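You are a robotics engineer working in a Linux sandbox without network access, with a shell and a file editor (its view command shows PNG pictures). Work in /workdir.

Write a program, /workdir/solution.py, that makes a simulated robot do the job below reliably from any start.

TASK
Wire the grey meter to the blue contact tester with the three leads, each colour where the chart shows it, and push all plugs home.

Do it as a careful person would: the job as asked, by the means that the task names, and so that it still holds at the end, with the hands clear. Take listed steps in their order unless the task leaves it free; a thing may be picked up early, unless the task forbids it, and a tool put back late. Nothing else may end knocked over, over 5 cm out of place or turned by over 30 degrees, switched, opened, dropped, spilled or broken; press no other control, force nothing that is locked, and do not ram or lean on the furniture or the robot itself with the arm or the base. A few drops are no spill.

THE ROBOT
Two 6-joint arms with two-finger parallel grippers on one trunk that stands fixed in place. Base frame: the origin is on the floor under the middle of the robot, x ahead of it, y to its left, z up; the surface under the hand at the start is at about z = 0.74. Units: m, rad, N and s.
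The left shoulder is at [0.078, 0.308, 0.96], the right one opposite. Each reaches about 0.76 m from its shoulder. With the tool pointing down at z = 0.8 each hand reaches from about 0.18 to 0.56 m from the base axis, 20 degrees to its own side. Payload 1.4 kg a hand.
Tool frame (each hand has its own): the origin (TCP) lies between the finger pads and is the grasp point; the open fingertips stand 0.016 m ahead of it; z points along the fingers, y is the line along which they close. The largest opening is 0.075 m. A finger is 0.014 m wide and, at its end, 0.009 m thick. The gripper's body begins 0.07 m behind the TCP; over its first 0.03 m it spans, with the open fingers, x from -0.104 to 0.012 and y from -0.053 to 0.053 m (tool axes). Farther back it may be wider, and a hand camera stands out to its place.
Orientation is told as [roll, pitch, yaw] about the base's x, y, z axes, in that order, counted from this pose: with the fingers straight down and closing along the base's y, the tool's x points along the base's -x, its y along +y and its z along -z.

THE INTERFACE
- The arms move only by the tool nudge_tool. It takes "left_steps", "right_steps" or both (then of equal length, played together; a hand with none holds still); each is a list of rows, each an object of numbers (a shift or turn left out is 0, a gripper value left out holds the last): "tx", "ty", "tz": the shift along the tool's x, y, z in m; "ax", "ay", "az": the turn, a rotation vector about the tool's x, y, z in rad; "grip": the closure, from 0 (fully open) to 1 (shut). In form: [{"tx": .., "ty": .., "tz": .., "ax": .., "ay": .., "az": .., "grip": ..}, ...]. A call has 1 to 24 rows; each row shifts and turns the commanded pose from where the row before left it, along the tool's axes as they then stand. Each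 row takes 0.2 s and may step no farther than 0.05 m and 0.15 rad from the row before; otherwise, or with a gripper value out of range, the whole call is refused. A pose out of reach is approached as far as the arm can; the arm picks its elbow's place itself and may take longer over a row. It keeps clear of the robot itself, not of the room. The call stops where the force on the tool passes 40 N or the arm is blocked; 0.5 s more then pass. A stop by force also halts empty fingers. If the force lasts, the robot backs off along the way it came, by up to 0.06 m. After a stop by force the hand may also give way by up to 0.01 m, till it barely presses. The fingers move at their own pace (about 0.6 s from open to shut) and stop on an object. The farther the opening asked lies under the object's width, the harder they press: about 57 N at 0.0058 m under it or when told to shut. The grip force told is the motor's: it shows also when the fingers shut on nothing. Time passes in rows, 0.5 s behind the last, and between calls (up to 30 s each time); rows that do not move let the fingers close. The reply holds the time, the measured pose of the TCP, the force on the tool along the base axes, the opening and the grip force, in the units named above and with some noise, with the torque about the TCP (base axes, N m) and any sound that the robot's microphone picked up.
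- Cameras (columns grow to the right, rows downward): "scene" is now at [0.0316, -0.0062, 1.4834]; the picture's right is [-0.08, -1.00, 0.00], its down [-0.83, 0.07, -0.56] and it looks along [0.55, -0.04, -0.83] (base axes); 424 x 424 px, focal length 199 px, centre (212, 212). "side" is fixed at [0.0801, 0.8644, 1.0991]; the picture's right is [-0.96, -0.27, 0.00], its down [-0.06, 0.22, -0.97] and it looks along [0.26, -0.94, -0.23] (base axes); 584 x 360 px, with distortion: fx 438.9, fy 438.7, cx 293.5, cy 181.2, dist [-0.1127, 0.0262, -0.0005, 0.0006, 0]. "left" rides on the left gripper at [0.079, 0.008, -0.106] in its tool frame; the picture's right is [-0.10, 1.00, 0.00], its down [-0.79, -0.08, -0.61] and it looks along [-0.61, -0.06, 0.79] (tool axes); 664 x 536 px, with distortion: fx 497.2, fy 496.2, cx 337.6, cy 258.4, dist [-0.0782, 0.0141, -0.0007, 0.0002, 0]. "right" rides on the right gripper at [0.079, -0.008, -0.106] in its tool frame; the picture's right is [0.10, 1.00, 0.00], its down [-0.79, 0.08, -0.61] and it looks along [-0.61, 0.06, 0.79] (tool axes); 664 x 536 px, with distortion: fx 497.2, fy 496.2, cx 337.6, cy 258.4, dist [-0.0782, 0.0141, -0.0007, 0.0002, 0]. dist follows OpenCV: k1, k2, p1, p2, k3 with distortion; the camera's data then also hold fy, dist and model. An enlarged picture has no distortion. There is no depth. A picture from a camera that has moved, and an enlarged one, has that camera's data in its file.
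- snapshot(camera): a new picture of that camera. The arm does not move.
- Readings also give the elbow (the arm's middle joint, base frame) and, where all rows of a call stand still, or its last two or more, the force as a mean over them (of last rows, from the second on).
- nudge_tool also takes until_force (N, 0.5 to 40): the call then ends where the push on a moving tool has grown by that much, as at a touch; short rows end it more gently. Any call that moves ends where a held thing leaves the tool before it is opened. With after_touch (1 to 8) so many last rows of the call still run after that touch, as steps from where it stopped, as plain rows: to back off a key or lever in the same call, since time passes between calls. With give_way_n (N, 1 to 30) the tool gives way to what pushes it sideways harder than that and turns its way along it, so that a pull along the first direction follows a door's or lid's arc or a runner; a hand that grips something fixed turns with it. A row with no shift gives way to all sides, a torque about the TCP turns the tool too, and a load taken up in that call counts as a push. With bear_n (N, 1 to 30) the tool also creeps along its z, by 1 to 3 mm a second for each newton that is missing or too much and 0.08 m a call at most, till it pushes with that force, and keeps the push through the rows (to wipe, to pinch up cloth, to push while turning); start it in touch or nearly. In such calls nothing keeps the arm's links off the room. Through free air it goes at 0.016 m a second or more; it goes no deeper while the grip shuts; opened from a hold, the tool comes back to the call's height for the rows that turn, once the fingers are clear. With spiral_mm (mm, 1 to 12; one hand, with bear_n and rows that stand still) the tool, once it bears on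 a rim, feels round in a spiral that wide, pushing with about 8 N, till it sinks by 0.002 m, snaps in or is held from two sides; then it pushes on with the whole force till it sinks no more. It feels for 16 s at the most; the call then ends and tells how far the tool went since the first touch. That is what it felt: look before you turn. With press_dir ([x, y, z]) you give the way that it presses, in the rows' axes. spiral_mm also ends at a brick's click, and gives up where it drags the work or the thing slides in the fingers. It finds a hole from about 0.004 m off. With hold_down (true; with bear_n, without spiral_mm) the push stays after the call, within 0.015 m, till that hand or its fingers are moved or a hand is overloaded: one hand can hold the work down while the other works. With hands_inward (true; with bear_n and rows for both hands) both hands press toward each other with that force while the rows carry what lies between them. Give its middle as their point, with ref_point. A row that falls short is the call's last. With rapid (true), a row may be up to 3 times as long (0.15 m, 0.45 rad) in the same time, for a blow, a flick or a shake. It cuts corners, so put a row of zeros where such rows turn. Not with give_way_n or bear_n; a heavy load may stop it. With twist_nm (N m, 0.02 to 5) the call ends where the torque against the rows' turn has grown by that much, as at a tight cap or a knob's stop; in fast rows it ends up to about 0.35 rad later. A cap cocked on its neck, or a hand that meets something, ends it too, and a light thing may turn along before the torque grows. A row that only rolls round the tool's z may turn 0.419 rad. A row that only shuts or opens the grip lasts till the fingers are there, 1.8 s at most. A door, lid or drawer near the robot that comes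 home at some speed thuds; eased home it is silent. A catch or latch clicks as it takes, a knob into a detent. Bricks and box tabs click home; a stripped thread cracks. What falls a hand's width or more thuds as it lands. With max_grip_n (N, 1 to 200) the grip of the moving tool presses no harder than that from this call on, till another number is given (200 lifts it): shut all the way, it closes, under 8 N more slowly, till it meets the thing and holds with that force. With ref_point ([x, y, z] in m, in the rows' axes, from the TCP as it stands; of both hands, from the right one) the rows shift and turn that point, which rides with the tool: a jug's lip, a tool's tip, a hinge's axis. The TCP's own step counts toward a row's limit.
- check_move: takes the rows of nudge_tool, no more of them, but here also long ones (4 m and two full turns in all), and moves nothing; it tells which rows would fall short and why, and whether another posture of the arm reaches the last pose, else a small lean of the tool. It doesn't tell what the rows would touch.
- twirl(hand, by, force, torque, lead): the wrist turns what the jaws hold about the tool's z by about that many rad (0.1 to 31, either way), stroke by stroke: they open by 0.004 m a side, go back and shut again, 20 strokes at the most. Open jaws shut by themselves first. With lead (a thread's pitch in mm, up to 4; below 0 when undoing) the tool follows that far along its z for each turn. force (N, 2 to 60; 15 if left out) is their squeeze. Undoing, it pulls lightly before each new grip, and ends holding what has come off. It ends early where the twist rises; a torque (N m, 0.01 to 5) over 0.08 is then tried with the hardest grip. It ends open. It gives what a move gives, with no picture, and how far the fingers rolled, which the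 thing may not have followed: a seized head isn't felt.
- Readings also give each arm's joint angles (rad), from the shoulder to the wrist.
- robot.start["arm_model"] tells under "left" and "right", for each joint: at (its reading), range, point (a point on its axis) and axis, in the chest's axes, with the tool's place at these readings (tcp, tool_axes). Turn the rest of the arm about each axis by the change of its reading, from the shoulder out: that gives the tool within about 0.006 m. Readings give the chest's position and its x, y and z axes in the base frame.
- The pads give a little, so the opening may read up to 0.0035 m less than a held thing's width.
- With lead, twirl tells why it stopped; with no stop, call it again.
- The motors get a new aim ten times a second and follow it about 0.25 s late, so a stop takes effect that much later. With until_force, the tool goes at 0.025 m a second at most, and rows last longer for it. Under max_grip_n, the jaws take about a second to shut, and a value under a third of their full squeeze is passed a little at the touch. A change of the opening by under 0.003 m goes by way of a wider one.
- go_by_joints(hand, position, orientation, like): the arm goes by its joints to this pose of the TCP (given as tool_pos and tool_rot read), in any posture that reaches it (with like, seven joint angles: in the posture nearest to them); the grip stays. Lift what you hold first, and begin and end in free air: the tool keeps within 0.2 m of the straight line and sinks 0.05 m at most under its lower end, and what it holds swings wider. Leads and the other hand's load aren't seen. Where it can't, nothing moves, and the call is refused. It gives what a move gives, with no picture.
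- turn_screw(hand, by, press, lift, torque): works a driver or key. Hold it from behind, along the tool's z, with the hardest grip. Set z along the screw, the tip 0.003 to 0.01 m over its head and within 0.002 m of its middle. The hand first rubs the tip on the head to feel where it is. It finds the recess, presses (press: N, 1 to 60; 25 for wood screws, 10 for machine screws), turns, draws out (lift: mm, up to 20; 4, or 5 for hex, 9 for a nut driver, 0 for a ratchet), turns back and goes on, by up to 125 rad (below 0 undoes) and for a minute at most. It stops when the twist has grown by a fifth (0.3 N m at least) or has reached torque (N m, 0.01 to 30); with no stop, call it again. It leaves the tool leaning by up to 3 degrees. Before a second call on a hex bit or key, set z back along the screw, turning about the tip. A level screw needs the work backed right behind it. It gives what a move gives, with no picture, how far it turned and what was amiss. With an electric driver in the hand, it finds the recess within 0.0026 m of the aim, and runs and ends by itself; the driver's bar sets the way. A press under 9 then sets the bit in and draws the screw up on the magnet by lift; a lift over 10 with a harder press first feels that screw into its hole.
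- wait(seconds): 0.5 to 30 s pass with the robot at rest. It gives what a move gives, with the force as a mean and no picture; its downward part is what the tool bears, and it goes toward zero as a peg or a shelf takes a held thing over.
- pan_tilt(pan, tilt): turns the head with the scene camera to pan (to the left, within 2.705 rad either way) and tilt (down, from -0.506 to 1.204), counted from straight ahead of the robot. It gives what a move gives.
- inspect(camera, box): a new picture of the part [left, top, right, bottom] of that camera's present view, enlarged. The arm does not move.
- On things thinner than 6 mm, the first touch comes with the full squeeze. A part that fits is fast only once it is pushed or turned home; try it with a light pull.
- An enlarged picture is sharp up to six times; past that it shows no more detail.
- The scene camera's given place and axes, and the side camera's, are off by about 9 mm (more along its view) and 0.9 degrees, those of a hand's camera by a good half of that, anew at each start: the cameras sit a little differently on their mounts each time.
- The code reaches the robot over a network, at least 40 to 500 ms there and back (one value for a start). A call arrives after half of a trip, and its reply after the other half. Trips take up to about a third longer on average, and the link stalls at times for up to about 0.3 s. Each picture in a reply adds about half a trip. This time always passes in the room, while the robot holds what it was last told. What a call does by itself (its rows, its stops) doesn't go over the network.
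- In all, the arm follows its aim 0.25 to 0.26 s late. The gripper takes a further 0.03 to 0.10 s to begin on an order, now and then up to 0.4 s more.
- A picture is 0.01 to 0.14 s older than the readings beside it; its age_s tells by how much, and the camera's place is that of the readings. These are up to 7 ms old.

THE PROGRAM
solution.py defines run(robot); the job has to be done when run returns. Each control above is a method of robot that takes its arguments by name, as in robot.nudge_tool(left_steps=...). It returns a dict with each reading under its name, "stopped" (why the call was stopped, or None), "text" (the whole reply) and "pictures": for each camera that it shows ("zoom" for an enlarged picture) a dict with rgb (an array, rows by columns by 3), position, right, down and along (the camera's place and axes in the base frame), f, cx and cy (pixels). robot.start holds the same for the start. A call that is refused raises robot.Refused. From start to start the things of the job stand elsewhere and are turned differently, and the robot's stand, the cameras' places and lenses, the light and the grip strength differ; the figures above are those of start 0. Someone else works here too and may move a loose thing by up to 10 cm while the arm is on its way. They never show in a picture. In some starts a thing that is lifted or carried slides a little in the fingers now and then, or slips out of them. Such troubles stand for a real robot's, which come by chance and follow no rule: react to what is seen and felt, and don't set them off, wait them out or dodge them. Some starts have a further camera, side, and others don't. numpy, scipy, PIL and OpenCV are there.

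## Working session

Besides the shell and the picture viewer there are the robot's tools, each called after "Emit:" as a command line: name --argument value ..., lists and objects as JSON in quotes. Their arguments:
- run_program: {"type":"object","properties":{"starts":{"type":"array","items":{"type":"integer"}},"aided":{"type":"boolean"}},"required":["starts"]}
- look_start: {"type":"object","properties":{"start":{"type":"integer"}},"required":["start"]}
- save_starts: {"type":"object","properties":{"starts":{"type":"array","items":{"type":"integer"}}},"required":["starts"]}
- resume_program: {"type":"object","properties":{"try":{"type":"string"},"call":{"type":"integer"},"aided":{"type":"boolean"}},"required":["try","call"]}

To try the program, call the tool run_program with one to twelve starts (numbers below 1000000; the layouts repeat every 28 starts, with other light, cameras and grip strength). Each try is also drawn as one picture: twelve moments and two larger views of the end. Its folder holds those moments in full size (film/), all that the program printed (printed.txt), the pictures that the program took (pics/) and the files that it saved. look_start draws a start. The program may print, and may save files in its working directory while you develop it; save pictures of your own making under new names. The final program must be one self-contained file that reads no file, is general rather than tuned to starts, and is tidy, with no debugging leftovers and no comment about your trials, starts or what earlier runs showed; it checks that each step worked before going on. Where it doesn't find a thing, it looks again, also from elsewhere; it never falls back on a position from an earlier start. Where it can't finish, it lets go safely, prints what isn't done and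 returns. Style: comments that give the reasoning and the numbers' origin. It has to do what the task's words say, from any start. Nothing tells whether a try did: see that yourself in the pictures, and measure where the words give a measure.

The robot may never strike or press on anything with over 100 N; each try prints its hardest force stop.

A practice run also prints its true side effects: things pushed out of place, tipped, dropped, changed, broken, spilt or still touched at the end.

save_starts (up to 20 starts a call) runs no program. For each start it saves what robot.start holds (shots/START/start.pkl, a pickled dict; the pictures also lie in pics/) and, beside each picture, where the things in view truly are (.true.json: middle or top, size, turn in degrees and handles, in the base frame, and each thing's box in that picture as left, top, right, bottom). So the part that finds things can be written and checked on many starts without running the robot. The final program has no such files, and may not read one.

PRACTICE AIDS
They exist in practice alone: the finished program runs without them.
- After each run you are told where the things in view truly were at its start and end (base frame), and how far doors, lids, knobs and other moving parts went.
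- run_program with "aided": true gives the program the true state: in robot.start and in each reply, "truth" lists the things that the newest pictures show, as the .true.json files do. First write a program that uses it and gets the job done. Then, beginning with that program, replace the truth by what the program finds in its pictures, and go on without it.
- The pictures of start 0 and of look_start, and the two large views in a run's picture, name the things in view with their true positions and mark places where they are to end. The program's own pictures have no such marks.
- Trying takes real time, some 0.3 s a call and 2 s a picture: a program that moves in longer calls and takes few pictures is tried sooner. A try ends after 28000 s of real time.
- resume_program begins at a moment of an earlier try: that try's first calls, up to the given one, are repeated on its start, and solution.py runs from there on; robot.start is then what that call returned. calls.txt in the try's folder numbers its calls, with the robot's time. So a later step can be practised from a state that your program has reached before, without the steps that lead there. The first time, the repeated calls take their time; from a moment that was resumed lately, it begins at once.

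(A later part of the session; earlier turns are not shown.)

```bash
cd /workdir && cat src/45_survey.py src/50_arm.py
```

```text
# ---------------------------------------------------------------- the head's camera

def box_spans(name, margin=0.0):
    return ((-margin, BOX_DEPTH + margin), (-BOX_HALF_WIDTH - margin, BOX_HALF_WIDTH + margin),
            (TABLE - SOCKET_Z, BOX_TOP[name] + margin))


def box_corners(name, frame, margin=0.0):
    return apply(frame, cuboid(*box_spans(name, margin)))


def enlarged(robot, points):
    """The head's view, with the part that shows these points pieced together from enlarged pictures.
    Tiles of 125 px make a plug ten pixels wide."""
    view = View(robot.snapshot(camera="scene")["pictures"]["scene"])
    pixels = np.clip(view.pixels(points), 0, view.size)
    low, high = pixels.min(0), pixels.max(0)
    counts = np.maximum(np.ceil((high - low) / 125), 1).astype(int)
    size = max(int(((high - low) / counts).max()) + 4, 71)
    corners = [np.clip(np.linspace(a, b - size, n) if n > 1 else [(a + b - size) / 2], 0, limit - size)
               for a, b, n, limit in zip(low, high, counts, view.size)]
    view.rgb = cv2.resize(view.rgb, None, fx=4, fy=4)
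    view.size, view.focal, view.centre = view.size * 4, view.focal * 4, view.centre * 4 + 1.5
    for left, top in itertools.product(*corners):
        box = [int(left), int(top), int(left) + size, int(top) + size]
        tile = View(robot.inspect(camera="scene", box=box)["pictures"]["zoom"])
        scale = view.focal / tile.focal
        cv2.warpAffine(tile.rgb, np.c_[np.diag(scale), view.centre - scale * tile.centre],
                       tuple(map(int, view.size)), view.rgb, borderMode=cv2.BORDER_TRANSPARENT)
    return view


def blue_patches(rgb):
    """(middle, left, top, width, height) of the blue patches in a picture, largest first. The blue
    paint's log ratio of blue to red lies about 1 over that of white and grey things."""
    blueness = np.log((rgb[..., 2] + 8) / (rgb[..., 0] + 8))
    mask = (blueness > np.percentile(blueness, 70) + 0.4).astype(np.uint8)
    _, _, stats, middles = cv2.connectedComponentsWithStats(cv2.morphologyEx(mask, cv2.MORPH_CLOSE, np.ones((3, 3))))
    return [(middles[i], *stats[i, :4]) for i in np.argsort(-stats[1:, 4]) + 1 if stats[i, 4] > 80]


def boxes_in(view, near):
    """The frames of the boxes that stand within 0.4 m of this point, by name."""
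    boxes = {}
    for _, frame, _ in socket_rows(view, near, 0.4):
        boxes.setdefault(face_name(view, frame), frame)
    return boxes


def wall_in(view, middle, table):
    """A frame on the table's right edge, where a tan wall rises: x along it, y away from it."""
    def share(frame):
        """Along how much of this line there is table inside and a warmer colour outside."""
        flat, _ = view.flatten(grid(frame, 0, np.arange(-0.22, 0.16, 0.01), 1, np.arange(-0.68, -0.12, 0.002)))
        tint = np.log((flat + 8) / (table + 8))
        warm = tint[..., 0] - tint[..., 2]
        inside = (np.abs(warm) < 0.15) & (np.abs(tint[..., 1]) < 0.6)
        runs = [cv2.blur(part.astype(np.float32), (12, 1)) for part in (warm > 0.2, inside)]
        return (runs[0][:, :-12] * runs[1][:, 12:]).mean(0)
    frames = [middle @ level([0, 0, 0], heading) for heading in np.arange(-25, 25.5, 0.5) * DEG]
    shares = np.array([share(frame) for frame in frames])
    i, j = np.unravel_index(shares.argmax(), shares.shape)
    return frames[i] @ shift(y=-0.68 + (j + 5.5) * 0.002) if shares[i, j] > 0.25 else None


def chart_in(view, frame):
    """{colour: (meter's socket, tester's socket)} as the chart shows it, or None. The chart has a row of
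    eight dots, the last four on a blue panel, in the order of the sockets; each wire ends in two of them.
    frame stands on the table under the chart and faces it."""
    flat, _ = view.flatten(grid(frame, 2, np.arange(0.60, 0.15, -MM), 1, np.arange(0.42, -0.42, -MM)))
    panels = blue_patches(flat)
    if not panels:
        return None
    _, left, top, width, height = panels[0]
    # A dot's radius is a twentieth of the panel's width; the row lies in the panel's lowest quarter.
    y, x = np.mgrid[-20:21, -20:21]
    radius = np.hypot(x, y) / (0.052 * width)
    smooth = cv2.GaussianBlur(np.log(flat + 20), (0, 0), 0.8)
    edges = np.minimum(np.hypot(*np.gradient(smooth, axis=(0, 1))).max(2), 0.1)
    sector = np.floor(np.arctan2(y, x) / (np.pi / 2) + 0.5) % 4
    score = np.min([mean_under(edges, (np.abs(radius - 1) < 0.25) & (sector == i)) for i in range(4)], axis=0) \
        - mean_under(edges, radius < 0.4)
    score[:top + int(0.7 * height)], score[top + int(1.02 * height):] = 0, 0
    score[:, left + width:], score[:, :max(left - int(1.5 * width), 0)] = 0, 0
    dots = np.array(sorted(peaks(score, 0.015, 0.15 * width, 8), key=lambda dot: dot[1])).reshape(-1, 3)
    if len(dots) < 8 or np.sum(dots[:, 1] > left) != 4:
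        return None
    steps = np.diff(dots[:, 1].reshape(2, 4))
    if np.any(np.ptp(steps, axis=1) > 0.25 * steps.mean(1)):
        return None
    inks = np.array([flat[int(row) - 2:int(row) + 3, int(column) - 2:int(column) + 3].mean((0, 1))
                     for row, column, _ in dots])
    paper = inks[inks.min(1).argmax()]                        # an unused socket's dot is white
    names = np.array([next((colour for colour in COLOURS if colour_match(ink, paper, colour) > 0.6), "")
                      for ink in inks]).reshape(2, 4)
    if any(np.any((names == colour).sum(1) != 1) for colour in COLOURS):
        return None
    return {colour: tuple(map(int, (names == colour).argmax(1))) for colour in COLOURS}


# ---------------------------------------------------------------- the arms

WIDEST = 75 * MM
# The corner of a fingertip on the camera's side, in the tool frame, and how far its highest point in
# a picture lies outside the pad. With a leaning tool this corner is the hand's lowest point.
TIP, TIP_OUTSIDE = np.array([6.5, 0, 14.5]) * MM, 1.8 * MM
# N m per rad, from the joints' give under a known push. The wrist is soft: 10 N turn it by 9 degrees.
STIFFNESS = np.array([350, 250, 350, 13, 13.5, 12])


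SNAG = 9                              # N: twice what a free lead and the joints' friction show, half of what moves a box


class Trouble(Exception):
    """A step did not work."""


class Caught(Trouble):
    """A lead is caught on the hand or on what it holds."""


class Chain:
    """An arm's joints, from robot.start["arm_model"]: one upright axis, three parallel ones that work in
    an upright plane, and two that meet in the wrist's centre in that plane."""

    JOINTS = [0, 1, 3, 4, 5, 6]       # the third of the seven readings belongs to no joint

    def __init__(self, start, side):
        model = start["arm_model"][side]
        chest = pose(np.array(start["chest axes"]).T, start["chest position"])
        self.at, self.limits, points, axes = (np.array(model[key])[self.JOINTS]
                                              for key in ("at", "range", "point", "axis"))
        self.points, self.axes = apply(chest, points), unit(axes @ chest[:3, :3].T)
        self.tool = chest @ pose(Rotation.from_matrix(np.array(model["tool_axes"]).T).as_matrix(),
                                 model["tcp"])
        wrist = self.points[5] + self.axes[5] * (self.axes[5] @ (self.points[4] - self.points[5]))
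        self.wrist = apply(inverse(self.tool), wrist)
        self.lengths = np.linalg.norm(np.diff([*self.points[1:4], wrist], axis=0), axis=1)
        # The two arms are mirror images: some of their axes point the other way.
        across = np.cross(UP, wrist - self.points[0])
        usual = [UP, across, across, across, np.cross(across, wrist - self.points[3]), self.tool[:3, 2]]
        self.signs, self.zero = np.sign((self.axes * usual).sum(1)), 0.0
        self.zero = self.at - self.solve([self.tool])[0][0]

    def forward(self, angles):
        """The tool's pose, and a point and the direction of each axis."""
        frame, points, axes = np.eye(4), [], []
        for point, axis, angle in zip(self.points, self.axes, angles - self.at):
            points.append(apply(frame, point))
            axes.append(frame[:3, :3] @ axis)
            rotation = turn(axis * angle)
            frame = frame @ pose(rotation, point - rotation @ point)
        return frame @ self.tool, np.array(points), np.array(axes)

    def solve(self, tools):
        """For each pose: the joint angles, the least room (rad) to a joint's end, which is below 0 out of
        reach, and points along the arm from the elbow to the wrist."""
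        def dot(a, b):
            return (a * b).sum(-1)
        tools, (upper, fore, last) = np.asarray(tools), self.lengths
        wrist = tools[:, :3, :3] @ self.wrist + tools[:, :3, 3]
        out = unit((wrist - self.points[0]) * [1, 1, 0])
        side = np.cross(UP, out)
        lateral = dot(tools[:, :3, 2], side)
        down = unit(tools[:, :3, 2] - lateral[:, None] * side)
        ahead, offset = np.cross(down, side), self.points[1] - self.points[0]
        shoulder, knuckle = self.points[0] + out * np.hypot(*offset[:2]) + UP * offset[2], wrist - last * down
        span = np.linalg.norm(knuckle - shoulder, axis=1)
        bend = np.arccos(np.clip((span ** 2 - upper ** 2 - fore ** 2) / (2 * upper * fore), -1, 1))
        rise = np.arctan2((knuckle - shoulder)[:, 2], dot(knuckle - shoulder, out)) \
            + np.arctan2(fore * np.sin(bend), upper + fore * np.cos(bend))
        angles = self.zero + self.signs * np.c_[
            np.arctan2(out[:, 1], out[:, 0]), -rise, bend, rise - bend - np.arctan2(dot(down, out), -down[:, 2]),
            -np.arcsin(np.clip(lateral, -1, 1)),
            np.arctan2(dot(ahead, tools[:, :3, 1]), -dot(ahead, tools[:, :3, 0]))]
        angles = (angles + np.pi) % (2 * np.pi) - np.pi
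        room = np.minimum(angles - self.limits[:, 0], self.limits[:, 1] - angles).min(1)
        elbow = shoulder + upper * (out * np.cos(rise)[:, None] + UP * np.sin(rise)[:, None])
        links = np.stack([*np.linspace(elbow, knuckle, 5), wrist], 1)
        # Near full stretch the elbow's angle says little: count 2 mm of spare length as 0.01 rad.
        return angles, np.minimum(room, (upper + fore - span) / 0.2), links


class Hand:
    """One arm. Poses that go in and out are true ones, as far as pictures have corrected the motors'
    readings (tilt, sag) and the camera's place on the gripper (mount)."""

    def __init__(self, robot, side):
        self.robot, self.side = robot, side
        self.chain = Chain(robot.start, side)
        self.tilt, self.sag, self.levelled = np.eye(3), 0.0, False
        self.snapped = False          # whether a plug was heard to snap home since this was last cleared
        self.note(robot.start)
        self.aim = self.read
        self.mount = inverse(self.read) @ View(robot.start["pictures"][side]).frame
        self.mount_known = False
        self.held = None              # the pose of a held plug in the tool frame

    def note(self, reply):
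        rotation = Rotation.from_euler("xyz", reply[self.side + "_tool_rot"]).as_matrix()
        self.read = pose(rotation @ leaning(0), reply[self.side + "_tool_pos"])
        self.opening = reply[self.side + "_opening"]
        self.force = np.array(reply[self.side + "_ft_force"])
        self.snapped |= "snap" in str(reply.get("heard"))

    @property
    def pose(self):
        return pose(self.tilt @ self.read[:3, :3], self.read[:3, 3] - UP * self.sag)

    def as_read(self, true):
        read = np.array(true)
        read[..., :3, :3] = self.tilt.T @ read[..., :3, :3]
        read[..., 2, 3] += self.sag
        return read

    def level_on(self, seen, heading):
        """Correct the readings by a box's face, which in truth stands upright at the sockets' height with
        this heading. Returns the face's frame as the corrected hand sees it."""
        fix, tool = turn(UP * heading) @ seen[:3, :3].T, self.pose[:3, 3]
        place = tool + fix @ (seen[:3, 3] - tool)
        self.tilt, self.sag, self.levelled = fix @ self.tilt, self.sag + place[2] - SOCKET_Z, True
        return level([*place[:2], SOCKET_Z], heading)

    def send(self, rows, limit=None):
        guard = {} if limit is None else {"until_force": limit}
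        for first in range(0, len(rows), 24):
            reply = self.robot.nudge_tool(**{self.side + "_steps": rows[first:first + 24]}, **guard)
            self.note(reply)
            if reply["stopped"] or "out of reach" in reply["text"]:
                self.aim = self.read  # the robot now aims at where the tool stands
                trace("STOP", reply["stopped"], self.force)
                raise (Caught if limit else Trouble)(
                    f"the {self.side} arm was stopped ({reply['stopped'] or 'out of reach'})")

    def steer(self, aims, step, limit=None):
        """Lead the aim through these aims in straight legs, by rows of at most this step; with a limit (N),
        slowly and only until the push has grown by that much."""
        rows, start = [], self.aim
        for aim in aims:
            swing, way = turn_of(start[:3, :3].T @ aim[:3, :3]), aim[:3, 3] - start[:3, 3]
            count = int(max(np.linalg.norm(way) / step, np.linalg.norm(swing) / min(8 * step, 0.14))) + 1
            for i in range(count):
                along = (start[:3, :3] @ turn(swing * i / count)).T @ way
                rows.append(dict(zip(("tx", "ty", "tz", "ax", "ay", "az"),
                                     map(float, np.r_[along, swing] / count))))
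            start = aim
        self.send(rows, limit)
        self.aim = start

    def move(self, *poses, step=15 * MM, limit=None):
        self.steer(self.as_read(poses), step, limit)
        # In free air the tool rests up to 10 mm off its aim. If more, either something holds the hand
        # or the robot has held the aim back.
        for last in (False, True):
            RES.append(eul(inverse(self.aim) @ self.read))
            if distance(self.aim, self.read) < (20 if last else 12) * MM:
                return
            trace("OFF", eul(inverse(self.aim) @ self.read), self.force)
            if np.linalg.norm(self.force) > 6:
                self.steer([self.read], step)
                raise Caught(f"something holds the {self.side} hand")
            self.aim = self.read
            if last:
                raise Trouble(f"the {self.side} arm did not get where it was sent")
            self.steer(self.as_read(poses[-1:]), step, limit)

    def nudge(self, way):
        """Shift the aim along the base axes, keeping whatever lead it has on the tool."""
        self.steer([shift(*way) @ self.aim], 5 * MM)

    def settle(self, target, within):
        """Joint friction leaves the tool some millimetres off its aim: work that off, unless it touches."""
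        self.steer([shift(*(self.aim - self.read)[:3, 3]) @ self.as_read(target)], 10 * MM)
        for _ in range(6):
            miss = target[:3, 3] - self.pose[:3, 3]
            if np.linalg.norm(miss) < within or np.linalg.norm(self.force) > 9:
                break
            self.nudge(0.7 * np.clip(miss, -4 * MM, 4 * MM))

    def lower(self, target, spare=0.5 * MM):
        """Feel for the table, which should lie this far under the hand at the target, and rise by as much.
        Returns how far above the target the hand then stands."""
        touch = shift(z=-spare) @ target
        self.settle(shift(z=15 * MM) @ touch, 2 * MM)
        self.settle(shift(z=3.5 * MM) @ touch, 0.7 * MM)
        free = min(self.force[2], 2)
        for _ in range(10):
            miss = touch[:3, 3] - self.pose[:3, 3]
            if miss[2] > 2.5 * MM or self.force[2] > free + 5:
                break
            self.nudge([*0.5 * miss[:2], -MM])
        high = self.pose[2, 3] - touch[2, 3]
        self.nudge(spare * UP)
        if spare > MM:
            self.settle(shift(z=high) @ target, 0.7 * MM)
        return high

    def press(self, target, point, force, lead):
        """Aim so that the tool stands at the target while this point of it pushes with this force: each
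        joint is sent ahead by as much as it gives under its share of the load."""
        aim = self.as_read(target)
        angles = self.chain.solve([aim])[0][0]
        tool, points, axes = self.chain.forward(angles)
        ahead = self.chain.forward(angles + np.cross(axes, point - points) @ force / STIFFNESS)[0]
        self.steer([shift(*lead) @ ahead @ inverse(tool) @ aim], 4 * MM)

    def grip(self, opening):
        if opening == 0 or abs(opening - self.opening) > 3 * MM:      # a smaller change goes by a wider opening
            self.send([{"grip": float(1 - opening / WIDEST)}])

    def look(self, at=None):
        """A picture of the hand's camera; enlarged to the points at, if these are given."""
        if at is None:
            reply = self.robot.snapshot(camera=self.side)
        else:
            box = View(self.robot.start["pictures"][self.side], self.pose @ self.mount).box_round(at)
            reply = self.robot.inspect(camera=self.side, box=box)
        picture = reply["pictures"][self.side if at is None else "zoom"]
        if self.side + "_tool_pos" in reply:
            self.note(reply)
        return View(picture, self.pose @ self.mount)

    def find_mount(self, view):
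        """The camera sits up to a centimetre off its given place: the fingertips in its picture tell."""
        tips = None if self.mount_known else self.tips_seen(view)
        if tips is not None:
            self.mount, self.mount_known = shift(*(TIP - tips)) @ self.mount, True

    def tips_seen(self, view):
        """Where the picture puts the middle between the fingertips, in the tool frame; None if they do
        not stand out. The fingers are dark wedges that point to the top of the picture."""
        light = view.rgb.max(2)
        smooth = np.log(cv2.blur(light, (3, 3)) + 5)
        y, x = np.mgrid[-14:15, -14:15]
        wedge, clear = (y > 2) & (np.abs(x) < 2 + y / 6), (np.hypot(x, y) > 5) & (y < np.abs(x) - 9)
        score = cv2.erode(smooth, clear.astype(np.uint8), borderType=cv2.BORDER_REPLICATE) \
            - cv2.dilate(smooth, wedge.astype(np.uint8), borderType=cv2.BORDER_REPLICATE)
        half, tips = self.opening / 2 + TIP_OUTSIDE, []
        for u, v in view.pixels(apply(self.pose, TIP + [[0, -half, 0], [0, half, 0]])).astype(int):
            found = peaks(score[v - 55:v + 56, u - 55:u + 56], 0.25, 1, 1)     # 55 px are 15 mm
            if not found:
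                return None
            u, v = u + found[0][1] - 55, v + found[0][0] - 55
            fine = cv2.resize(light[v - 10:v + 11, u - 8:u + 9], None, fx=4, fy=4,
                              interpolation=cv2.INTER_CUBIC)
            rows, columns = np.nonzero(fine < (np.median(fine[:16]) + np.percentile(fine, 5)) / 2)
            if len(rows) == 0:
                return None
            top = [columns[rows < rows.min() + 5].mean() + 0.5, rows.min()]
            tips.append(np.array(top) / 4 - 0.5 + [u - 8, v - 10])
        rays = view.rays(tips) @ self.pose[:3, :3]
        rays /= np.linalg.norm(rays[:, [0, 2]], axis=1, keepdims=True)
        left, right = self.mount[:3, 3] + rays * 2 * half / (rays[1, 1] - rays[0, 1])
        return (left + right) / 2 if np.abs(right - left)[[0, 2]].max() < 1.5 * MM else None
```

```bash
cd /workdir && cat src/55_room.py; sed -n 1,290p src/60_job.py
```

```text
# ---------------------------------------------------------------- the room

def skin(*spans):
    """Points about 12 mm apart on a cuboid whose spans are given in mm."""
    lines = [np.linspace(low, high, int((high - low) / 12) + 2) for low, high in spans]
    points = np.array(list(itertools.product(*lines)))
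    return points[np.any((points == points.min(0)) | (points == points.max(0)), axis=1)] * MM


# The hand in the tool frame, from the robot's description, from pictures and from where it touches. A
# finger widens in steps toward its root; its y counts from its pad.
FINGER = np.vstack([skin((-7, 7), (0, 9), (8.3, 14.5)), skin((-34.5, 7), (0, 15), (-12.8, 8.3)),
                    skin((-57.4, 9), (0, 24), (-35, -12.8)), skin((-94, 12), (0, 28), (-70, -35))])
PALM = np.vstack([skin((-104, 12), (-53, 53), (-100, -70)), skin((-77, -11), (-33, 33), (-200, -100)),
                  skin((-11, 70), (-15, 15), (-135, -105)), skin((70, 102), (-25, 25), (-131, -99))])
ARM_RADII = np.array([60, 50, 45, 45, 45, 45]) * MM       # elbow, along the forearm, wrist
PLUG = cuboid((REAR - TAIL, PIN), (-FLAT, FLAT), (-FLAT, FLAT))


def hand_points(opening):
    finger = FINGER + [0, opening / 2, 0]
    return np.vstack([finger, finger * [1, -1, 1], PALM])


def outside(points, frame, spans):
    """How far points lie outside a cuboid (at least); below 0 inside it."""
    local, (low, high) = apply(inverse(frame), points), np.transpose(spans)
    x, y, z = np.moveaxis(np.maximum(low - local, local - high), -1, 0)
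    return np.maximum(np.maximum(x, y), z)


class Room:
    """What stands where, as far as it is known, and how the arms can move in it."""

    def __init__(self, hands):
        foot = ((-0.05, 0.05), (-0.05, 0.05), (0.85, 1.0))    # what each arm stands on
        self.stand = [(np.eye(4), PLATE)] + [(shift(*hand.chain.points[0][:2]), foot) for hand in hands]
        self.boxes, self.faces = {}, {}
        self.middle = None            # on the table between the boxes' fronts, x toward the chart
        self.wall = None
        self.seated = set()           # the jobs that are done

    def socket(self, job):
        return self.boxes[job.box] @ shift(y=SOCKET_Y[job.socket])

    def on_table(self, points):
        """The table is about 0.8 m wide, and reaches from the plate to just behind the boxes."""
        depth, width = apply(inverse(self.middle), points)[..., 0], apply(inverse(self.wall), points)[..., 1]
        return (depth > -0.34) & (depth < 0.16) & (width > 3 * MM) & (width < 0.85)

    def screens(self):
        """The corners of things that hide the table behind them."""
        return [box_corners(name, frame, 3 * MM) for name, frame in self.boxes.items()] \
            + [apply(self.socket(job), PLUG * 1.4) for job in self.seated] \
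            + [apply(frame, cuboid(*(np.array(spans) + [-10 * MM, 10 * MM]))) for frame, spans in self.stand]

    def obstacles(self):
        """(frame, spans) of everything that the arms have to keep off, except the table."""
        wide, high = (-2, 2), (-1, 2)
        found = self.stand + [(self.wall, (wide, (-1, 0), high)), (self.middle, ((0.18, 1), wide, high))]
        found += [(frame, box_spans(name)) for name, frame in self.boxes.items()]
        found += [(self.socket(job), ((REAR - TAIL, 0), (-FLAT, FLAT), (-FLAT, FLAT))) for job in self.seated]
        return found

    def gaps(self, points):
        return np.min([outside(points, *obstacle) for obstacle in self.obstacles()], axis=0)

    def in_sight(self, eye, point):
        return self.gaps(np.linspace(point, eye, 60)[:-6]).min() > 5 * MM

    def margins(self, hand, poses, opening, held=None):
        """For each pose: the room in the joints (rad), the gap (m) between arm and obstacles, and the
        arm's height over the table."""
        def placed(frames):
            return points @ frames[:, :3, :3].transpose(0, 2, 1) + frames[:, None, :3, 3]
        poses, points = np.asarray(poses), hand_points(opening)
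        if held is not None:
            points = np.vstack([points, apply(held, PLUG)])
        _, room, links = hand.chain.solve(hand.as_read(poses))
        # The robot keeps off its plate by its own readings, so the hand must be clear as read too.
        gap = np.min([self.gaps(placed(poses)).min(1), (self.gaps(links) - ARM_RADII).min(1),
                      outside(placed(hand.as_read(poses)), np.eye(4), PLATE).min(1) + 2 * MM], axis=0)
        return room, gap, placed(poses)[..., 2].min(1) - TABLE

    def strain(self, hand, poses, opening, least=5 * MM):
        """0 where the arm can take all these poses with ease, up to 2 where it just can, else infinite."""
        if hand.chain.solve(hand.as_read(poses))[1].min() < 0.03:
            return np.inf
        room, gap, _ = (margin.min() for margin in self.margins(hand, poses, opening))
        return np.inf if gap < least else max(1 - room / 0.2, 0) + max(1 - gap / (25 * MM), 0)

    def easiest(self, hand, stations, least):
        """The stations that the hand can take, the easiest first; among equals the earlier."""
        strains = [self.strain(hand, [station], hand.opening, least) + 0.02 * i for i, station in enumerate(stations)]
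        return [stations[i] for i in np.argsort(strains) if strains[i] < np.inf]

    def lookouts(self, hand, point, heading):
        """Poses in which the hand's camera shows this point of the table in the middle of the half of its
        picture that the fingers leave free. That is 66 degrees down when the fingers hang straight."""
        stations = []
        for swing, height, lean in itertools.product(np.array([0, 25, -25, 50, -50, 90, -90, 140, -140]) * DEG,
                                                     (0.075, 0.135), np.array([20, 0, 35]) * DEG):
            eye = leaning(lean) @ hand.mount[:3, 3]
            back = (height + eye[2]) / np.tan(66 * DEG - lean) + eye[0]
            station = level(point, heading + swing) @ pose(leaning(lean), [-back, 0, height])
            if self.in_sight((station @ hand.mount)[:3, 3], point):
                stations.append(station)
        return self.easiest(hand, stations, 12 * MM)

    def way(self, hand, goal):
        """Legs of poses from the hand to the goal: straight up, across by the joints and straight down,
        at the lowest height that keeps 30 mm off everything, or as far off as the two ends are."""
        best = (-np.inf, None)
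        for height in TABLE + np.array([0, 0.07, 0.11, 0.15, 0.2, 0.26, 0.33]):
            tops = [shift(z=max(height - end[2, 3], 0)) @ end for end in (hand.pose, goal)]
            angles = hand.chain.solve(hand.as_read(tops))[0]
            count = int(max(distance(*tops) / 0.03, np.ptp(angles, axis=0).max() / 0.1)) + 2
            across = np.array([hand.chain.forward(step)[0] for step in np.linspace(*angles, count)])
            across[:, :3, :3], across[:, 2, 3] = hand.tilt @ across[:, :3, :3], across[:, 2, 3] - hand.sag
            poses = [*np.linspace(hand.pose, tops[0], 6), *across, *np.linspace(tops[1], goal, 6)]
            room, gap, heights = self.margins(hand, poses, hand.opening, hand.held)
            spare = min(gap.min() - min(gap[0], gap[-1], 30 * MM), heights[6:-6].min() - 30 * MM)
            if room.min() > min(room[0], 0) - 0.001 and spare > best[0]:
                best = spare, [[tops[0]], across[1:], [goal]], gap.min() - min(gap[0], gap[-1], 3 * MM)
                if spare > -MM:
                    break
        if best[1] is None or best[2] < -MM:
            raise Trouble(f"no free way for the {hand.side} arm")
        return best[1]

    def travel(self, hand, goal):
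        """Each leg is a call of its own, because the arm cuts corners within a call."""
        for leg, step in zip(self.way(hand, goal), (25 * MM, 45 * MM, 20 * MM)):
            if len(leg) > 1 or distance(leg[0], hand.pose) > 8 * MM:
                hand.move(*leg, step=step, limit=None if hand.held is None else SNAG)


# ---------------------------------------------------------------- grasps

Job = collections.namedtuple("Job", "colour box socket")
# kind: "plug" if the plug can go into its socket as it is taken, "carry" if it must be laid somewhere else
# first, "drag" if only its lead can be taken. thing: the frame of the plug or of that piece of lead. grasp: the
# tool in that frame once the fingers are shut. skew: by how much the hand comes down turned from that.
Plan = collections.namedtuple("Plan", "cost kind hand thing grasp skew opening")

OPENING = 22 * MM                     # 4 mm to spare on each side of a plug, and clear of the next socket
ENTERED = 3 * MM - PIN                # with the body's front nearer the face than this, the pin is in its hole
HOLDING = (10.5 * MM, 13.8 * MM)      # a plug held by its flats reads 12 mm


def tip_height(tool):
    return apply(tool, [TIP, TIP * [-1, 1, 1]])[:, 2].min()


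def grasp_at(lean, back, depth=FLAT - 0.5 * MM):
    """The tool in a plug's frame, so far behind the body's front, with its tips this deep under the axis."""
    return pose(leaning(lean), [-back, 0, -depth - tip_height(pose(leaning(lean)))])


def overhang(grasp, box):
    """How far the fingers stand out ahead of the plug's body, under the height of this box's top."""
    points = apply(grasp, FINGER)
    return points[points[:, 2] < BOX_TOP[box] + MM, 0].max()


def plugging_grasps(box):
    """(drawback, grasp) for plugging in. The fingers are wide, so the hand has to lean for the plug to go
    home with them 2.7 mm off the face; by more than 45 degrees, the camera would lie on the table. Where the
    plate is in the camera's way, a steep hand with a shallow grip passes over both the plate and the low
    tester, and sets the pin in half way."""
    for drawback, lean in [(0, 45)] if box == "meter" else [(0, 40), (0.15, 45), (0.3, 35)]:
        yield drawback, grasp_at(lean * DEG, overhang(grasp_at(lean * DEG, 0), box) + 2.7 * MM)
    for drawback, lean in [] if box == "meter" else [(1.5, 18), (1.6, 15), (1.8, 12)]:
        yield drawback, grasp_at(lean * DEG, 29 * MM, 3 * MM)


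def carrying_grasps(back, depth):
    """Grasps from either end that only serve to move a plug, with the pads this far behind its front."""
    for lean, way in itertools.product(np.array([15, 0, 30, 45, -8]) * DEG, (0, np.pi)):
        yield level([-back, 0, 0], way) @ grasp_at(lean, TIP[2] * np.sin(lean), depth)


def skewed(grasp, skew):
    """The grasp turned about the place where the pads meet the plug. Shutting turns the plug to them."""
    pads = apply(grasp, [0, 0, 10 * MM]) * [1, 1, 0]
    return level(pads, skew) @ shift(*-pads) @ grasp


AHEAD = pose(leaning(0))              # turns a tool's frame so that its x points ahead


def cost_of(option):
    return option[0]


def above(frame, *heights):
    return [shift(z=height * MM) @ frame for height in heights]


def around(plug, margin):
    return apply(plug, cuboid((REAR - TAIL - margin, margin), (-FLAT - margin, FLAT + margin), (-FLAT, FLAT)))


# ---------------------------------------------------------------- the job

class Wiring:
    ROUNDS = 22                       # six plugs, and plenty to spare for moving them and trying again

    def __init__(self, robot):
        self.robot = robot
        self.hands = [Hand(robot, side) for side in ("left", "right")]
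        self.room = Room(self.hands)
        self.jobs = []
        self.head_error = np.zeros(3)     # where the head sees the boxes, less where the hands do
        self.ground = None                # the table as the head saw it last
        self.loose = []                   # (score, colour, frame) of what looks like a plug on the table
        self.setbacks = []                # (frame, kind, cost): what has not worked at a plug that lay there
        self.taken_at = None              # where the hand stood when it shut on the plug that it holds

    def open_jobs(self):
        return [job for job in self.jobs if job not in self.room.seated]

    # ------------------------------------------------------------ getting to know the room

    def park(self, roll=90 * DEG, but=None):
        """Raise both hands out of the head's view, with their cameras turned inward by roll. They swing
        inward only, since a wall may stand close beside the robot."""
        for hand, inward in zip(self.hands, (-1, 1)):
            base = hand.chain.points[0]
            bearing = np.arctan2(*(hand.chain.tool[:3, 3] - base)[1::-1])
            goal = level([*base[:2], 1.3], inward * np.clip(inward * bearing, 0, 15 * DEG)) \
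                @ pose(leaning(75 * DEG) @ turn([0, 0, inward * roll]), [0.31, 0, 0])
            if hand is but or np.abs(hand.pose - goal).max() < 0.1:
                continue
            if self.room.wall is None:
                ends = hand.chain.solve([hand.read, goal])[0]
                hand.move(*[hand.chain.forward(angles)[0] for angles in np.linspace(*ends, 13)[1:]], step=45 * MM)
            else:
                self.room.travel(hand, goal)

    def find_boxes(self):
        """The boxes, the wall and the chart, as the head sees them. True once all are known."""
        room = self.room
        whole = View(self.robot.snapshot(camera="scene")["pictures"]["scene"])
        # Both the tester and the chart's panel are blue; thrown onto the table the tester is the nearer.
        patches = [whole.on_plane(patch[0], UP * SOCKET_Z, UP) for patch in blue_patches(whole.rgb)]
        if not patches:
            return False
        near = min(patches, key=np.linalg.norm)
        view = enlarged(self.robot, apply(level(near, np.arctan2(near[1], near[0])),
                                          cuboid((-0.25, 0.1), (-0.3, 0.4), (-0.045, 0))))
        room.boxes = boxes_in(view, near)
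        if len(room.boxes) < 2:
            return False
        meter, tester = room.boxes["meter"], room.boxes["tester"]
        middle = level([*(meter + tester)[:2, 3] / 2, TABLE], heading_of(meter + tester))
        patch, _ = view.flatten(grid(middle, 0, np.arange(-0.14, -0.03, 0.005), 1, np.arange(-0.2, 0.2, 0.005)))
        wall = wall_in(view, middle, np.median(patch, axis=(0, 1)))
        room.wall = middle @ shift(y=-0.7) if wall is None else wall
        room.middle = level(middle[:3, 3], heading_of(room.wall))
        if not self.jobs:
            frame = room.middle @ shift(0.2)                  # the chart hangs just behind the boxes
            chart = chart_in(enlarged(self.robot, apply(frame, cuboid((0, 0), (-0.35, 0.35), (0.15, 0.45)))), frame)
            self.jobs = [Job(colour, box, socket) for colour, sockets in (chart or {}).items()
                         for box, socket in zip(("meter", "tester"), sockets)]
        return bool(self.jobs)

    def study_face(self, hand, name):
        """Look at a bare face from close by. This levels the hand and keeps the face's pattern."""
        room, box = self.room, self.room.boxes[name]
        stations = room.easiest(hand, [
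            box @ level([0, side, 0], swing * DEG) @ pose(leaning(lean * DEG), [-back, 0, height])
            for lean, back, height in ((35, 0.11, 0.11), (25, 0.11, 0.14), (15, 0.06, 0.11))
            for swing in (0, 15, -15, 30, -30) for side in (0, 0.04, -0.04)], 20 * MM)
        if not stations:
            return None
        for station in stations[:3]:
            room.travel(hand, station)
            if not hand.mount_known:
                hand.find_mount(hand.look())
            view = hand.look(apply(box, cuboid((0, 0), (-0.14, 0.14), (-0.06, 0.05))))
            for _, frame, pixels in socket_rows(view, box[:3, 3], 0.17):
                frame = fit_rings(view, frame, pixels) if face_name(view, frame) == name else None
                if frame is not None:
                    room.faces.setdefault(name, Face(view, frame))
                    return hand.level_on(frame, heading_of(box))
        raise Trouble(f"the {hand.side} hand does not see the {name}'s sockets")

    def get_ready(self):
        """Find the boxes, read the chart, and level each hand on the box on its side. Where only one arm
        reaches the boxes, it studies both."""
        room = self.room
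        for hand in self.hands:
            hand.find_mount(View(self.robot.start["pictures"][hand.side]))
        pan, tilt = self.robot.start["head pan, tilt"]
        for roll, aside in ((90, 0), (45, 0.15), (0, -0.15), (90, 0.6), (90, -0.6), (90, 0)):
            try:
                self.park(roll * DEG)
                if aside or room.boxes:
                    self.robot.pan_tilt(pan=pan + aside, tilt=tilt)
                for hand in self.hands:
                    if not hand.mount_known:
                        hand.find_mount(hand.look())
                if not self.find_boxes():
                    continue
                errors = {}
                for name, hands in (("meter", self.hands), ("tester", self.hands[::-1])):
                    for hand in hands:
                        seen = self.study_face(hand, name)
                        if seen is not None:
                            errors[name], room.boxes[name] = (room.boxes[name] - seen)[:3, 3], seen
                            self.park()
                            break
                # The head's error is much the same for both boxes, unless one was moved meanwhile.
                if len(errors) == 2 and np.linalg.norm(errors["meter"] - errors["tester"]) < 35 * MM:
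                    self.head_error = (errors["meter"] + errors["tester"]) / 2
                    room.wall, room.middle = (shift(*-self.head_error) @ frame for frame in (room.wall, room.middle))
                    return True
            except Trouble as trouble:
                print(f"Looking again: {trouble}.")
        return False

    def survey(self):
        """Check that the boxes and the seated plugs are still in place, and find the loose plugs."""
        room = self.room
        self.park()
        view = enlarged(self.robot, apply(room.middle, cuboid((-0.28, 0.14), (-0.47, 0.47), (0, 0))))
        view.frame = shift(*-self.head_error) @ view.frame
        faces = {name: room.faces[name].search(view, frame) for name, frame in room.boxes.items()}
        for name, seen in faces.items():
            if seen is not None:
                place = view.on_plane(view.pixels(seen[:3, 3]), UP * SOCKET_Z, UP)
                if np.linalg.norm(place - room.boxes[name][:3, 3]) > 20 * MM:
                    trace("MOVED", name, eul(room.boxes[name]), eul(level(place, heading_of(seen))))
                    room.boxes[name] = level(place, heading_of(seen))
        self.ground = Ground(view, (room.middle @ shift(-0.05))[:3, 3], 0.5, room)
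        for job in [job for job in room.seated if faces[job.box] is not None]:
            share = plug_shows(view, faces[job.box] @ shift(y=SOCKET_Y[job.socket]), job.colour, self.ground.table)
            trace("seated", tuple(job), share)
            if share < 0.3:
                print(f"The {job.colour} plug is no longer in the {job.box}.")
                room.seated.remove(job)
        self.loose = []
        self.note_plugs(self.ground)
        trace("loose", [(colour, round(score, 2), *eul(f)[[0, 1, 5]].round().tolist()) for score, colour, f in self.loose])

    def note_plugs(self, ground):
        """Add what a picture shows of the colours that are still wanted, except where a hand saw nothing."""
        for colour in sorted({job.colour for job in self.open_jobs()}):
            for score, plug in ground.plugs(colour):
                if score > 0.6 and self.setback(plug, "absent", 10 * MM) < 2 and not any(
                        other == colour and distance(plug, frame) < 35 * MM for _, other, frame in self.loose):
                    self.loose.append((float(score), colour, plug))

    def setback(self, plug, kind, within=30 * MM):
        return sum(cost for frame, other, cost in self.setbacks if other == kind and distance(plug, frame) < within)

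    # ------------------------------------------------------------ planning

    def able(self):
        return [hand for hand in self.hands if hand.levelled]

    def plugging_strain(self, hand, job, grasp):
        socket, deepest = self.room.socket(job), max(overhang(grasp, job.box) + 2.7 * MM, 0)
        return self.room.strain(hand, [socket @ shift(-back, 0, up) @ grasp for back, up in
                                       ((deepest, 0), (30 * MM, 0), (35 * MM, 40 * MM))], OPENING, 1.5 * MM)

    def picking(self, kind, hand, thing, grasp, cost):
        """The best plan to take a lying thing into this grasp."""
        best = Plan(np.inf, kind, hand, thing, grasp, 0.0, OPENING)
        for skew in np.array([0, 10, -10, 20, -20, 30, -30, 40, -40]) * DEG:
            least = cost + abs(skew) / (12 * DEG)
            if least < best.cost:
                opening = OPENING + 20 * MM * abs(np.sin(skew))       # a skewed plug takes more room
                strain = self.room.strain(hand, above(thing @ skewed(grasp, skew), 0, 25, 50), opening)
                best = min(best, best._replace(cost=least + strain, skew=skew, opening=opening), key=cost_of)
        return best

    def plan(self, job, plug, hands, kinds=("plug", "carry", "drag")):
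        """The best way to get at a plug for this job; None if there is none. The fixed costs (5.5 and 8) stand
        for the further steps and risks of carrying and dragging."""
        plans = [Plan(np.inf, *[None] * 6)]
        for hand, (drawback, grasp) in itertools.product(hands, plugging_grasps(job.box)):
            cost = drawback + self.setback(plug, "plug") + self.plugging_strain(hand, job, grasp)
            if cost < min(plans, key=cost_of).cost:
                plans.append(self.picking("plug", hand, plug, grasp, cost))
        cost = 5.5 + self.setback(plug, "carry")
        if "carry" in kinds and cost < min(plans, key=cost_of).cost:
            plans += [self.picking("carry", hand, plug, grasp, cost)
                      for hand in hands for grasp in carrying_grasps(BODY / 2, FLAT - 0.5 * MM)]
        for i, piece in enumerate(self.ground.lead(job.colour, plug) if "drag" in kinds else []):
            cost = 8 + self.setback(plug, "drag") + 0.1 * i + 12 * self.litter_beside(piece, 0)
            if i >= 2 and cost < min(plans, key=cost_of).cost:
                plans += [self.picking("drag", hand, piece, grasp, cost)
                          for hand in hands for grasp in carrying_grasps(0, CABLE - 0.3 * MM)]
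        best = min(plans, key=cost_of)
        return best if best.cost < np.inf else None

    def litter_beside(self, frame, middle):
        """How much other leads cover the table where the fingers come down beside this place (mm)."""
        return sum(self.ground.litter(frame, (middle - 15, middle + 15), span) for span in ((11, 22), (-22, -11)))

    def choose(self):
        """(job, plug, plan) to go on with: a plug that is plain to see, easy to take and clear of other
        leads, and of these one near the middle, where the leads of seated plugs will come to hang. Each
        end of a lead goes to the nearer box, so that no lead is looped."""
        options = []
        for score, colour, plug in self.loose:
            job = min((job for job in self.open_jobs() if job.colour == colour),
                      key=lambda job: distance(plug, self.room.boxes[job.box]))
            plan = self.plan(job, plug, self.able())
            if plan is not None:
                aside = abs((inverse(self.room.middle) @ plug)[1, 3])
                options.append((5 * max(0.75 - score, 0) + 0.1 * plan.cost + 3 * self.litter_beside(plug, -25)
                                + 4 * aside + 2 * self.setback(plug, "absent", 10 * MM), job, plug, plan))
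        return min(options, key=cost_of)[1:] if options else None

    def best_place(self, job, places):
        """Of these (cost, plug's frame, poses that the hand must take for it, hand), the last pose for the
        place from which the plug is best taken up again. None if the hand reaches none."""
        best = (np.inf, None)
        for cost, spot, poses, hand in sorted(places, key=cost_of):
            if cost < best[0] and self.room.gaps(apply(spot, PLUG)).min() > 20 * MM:
                cost += self.room.strain(hand, poses, OPENING)
                if cost < best[0]:
                    plan = self.plan(job, spot, self.able(), ("plug",))
                    best = min(best, (cost + (9 if plan is None else plan.cost), poses[-1]), key=cost_of)
```

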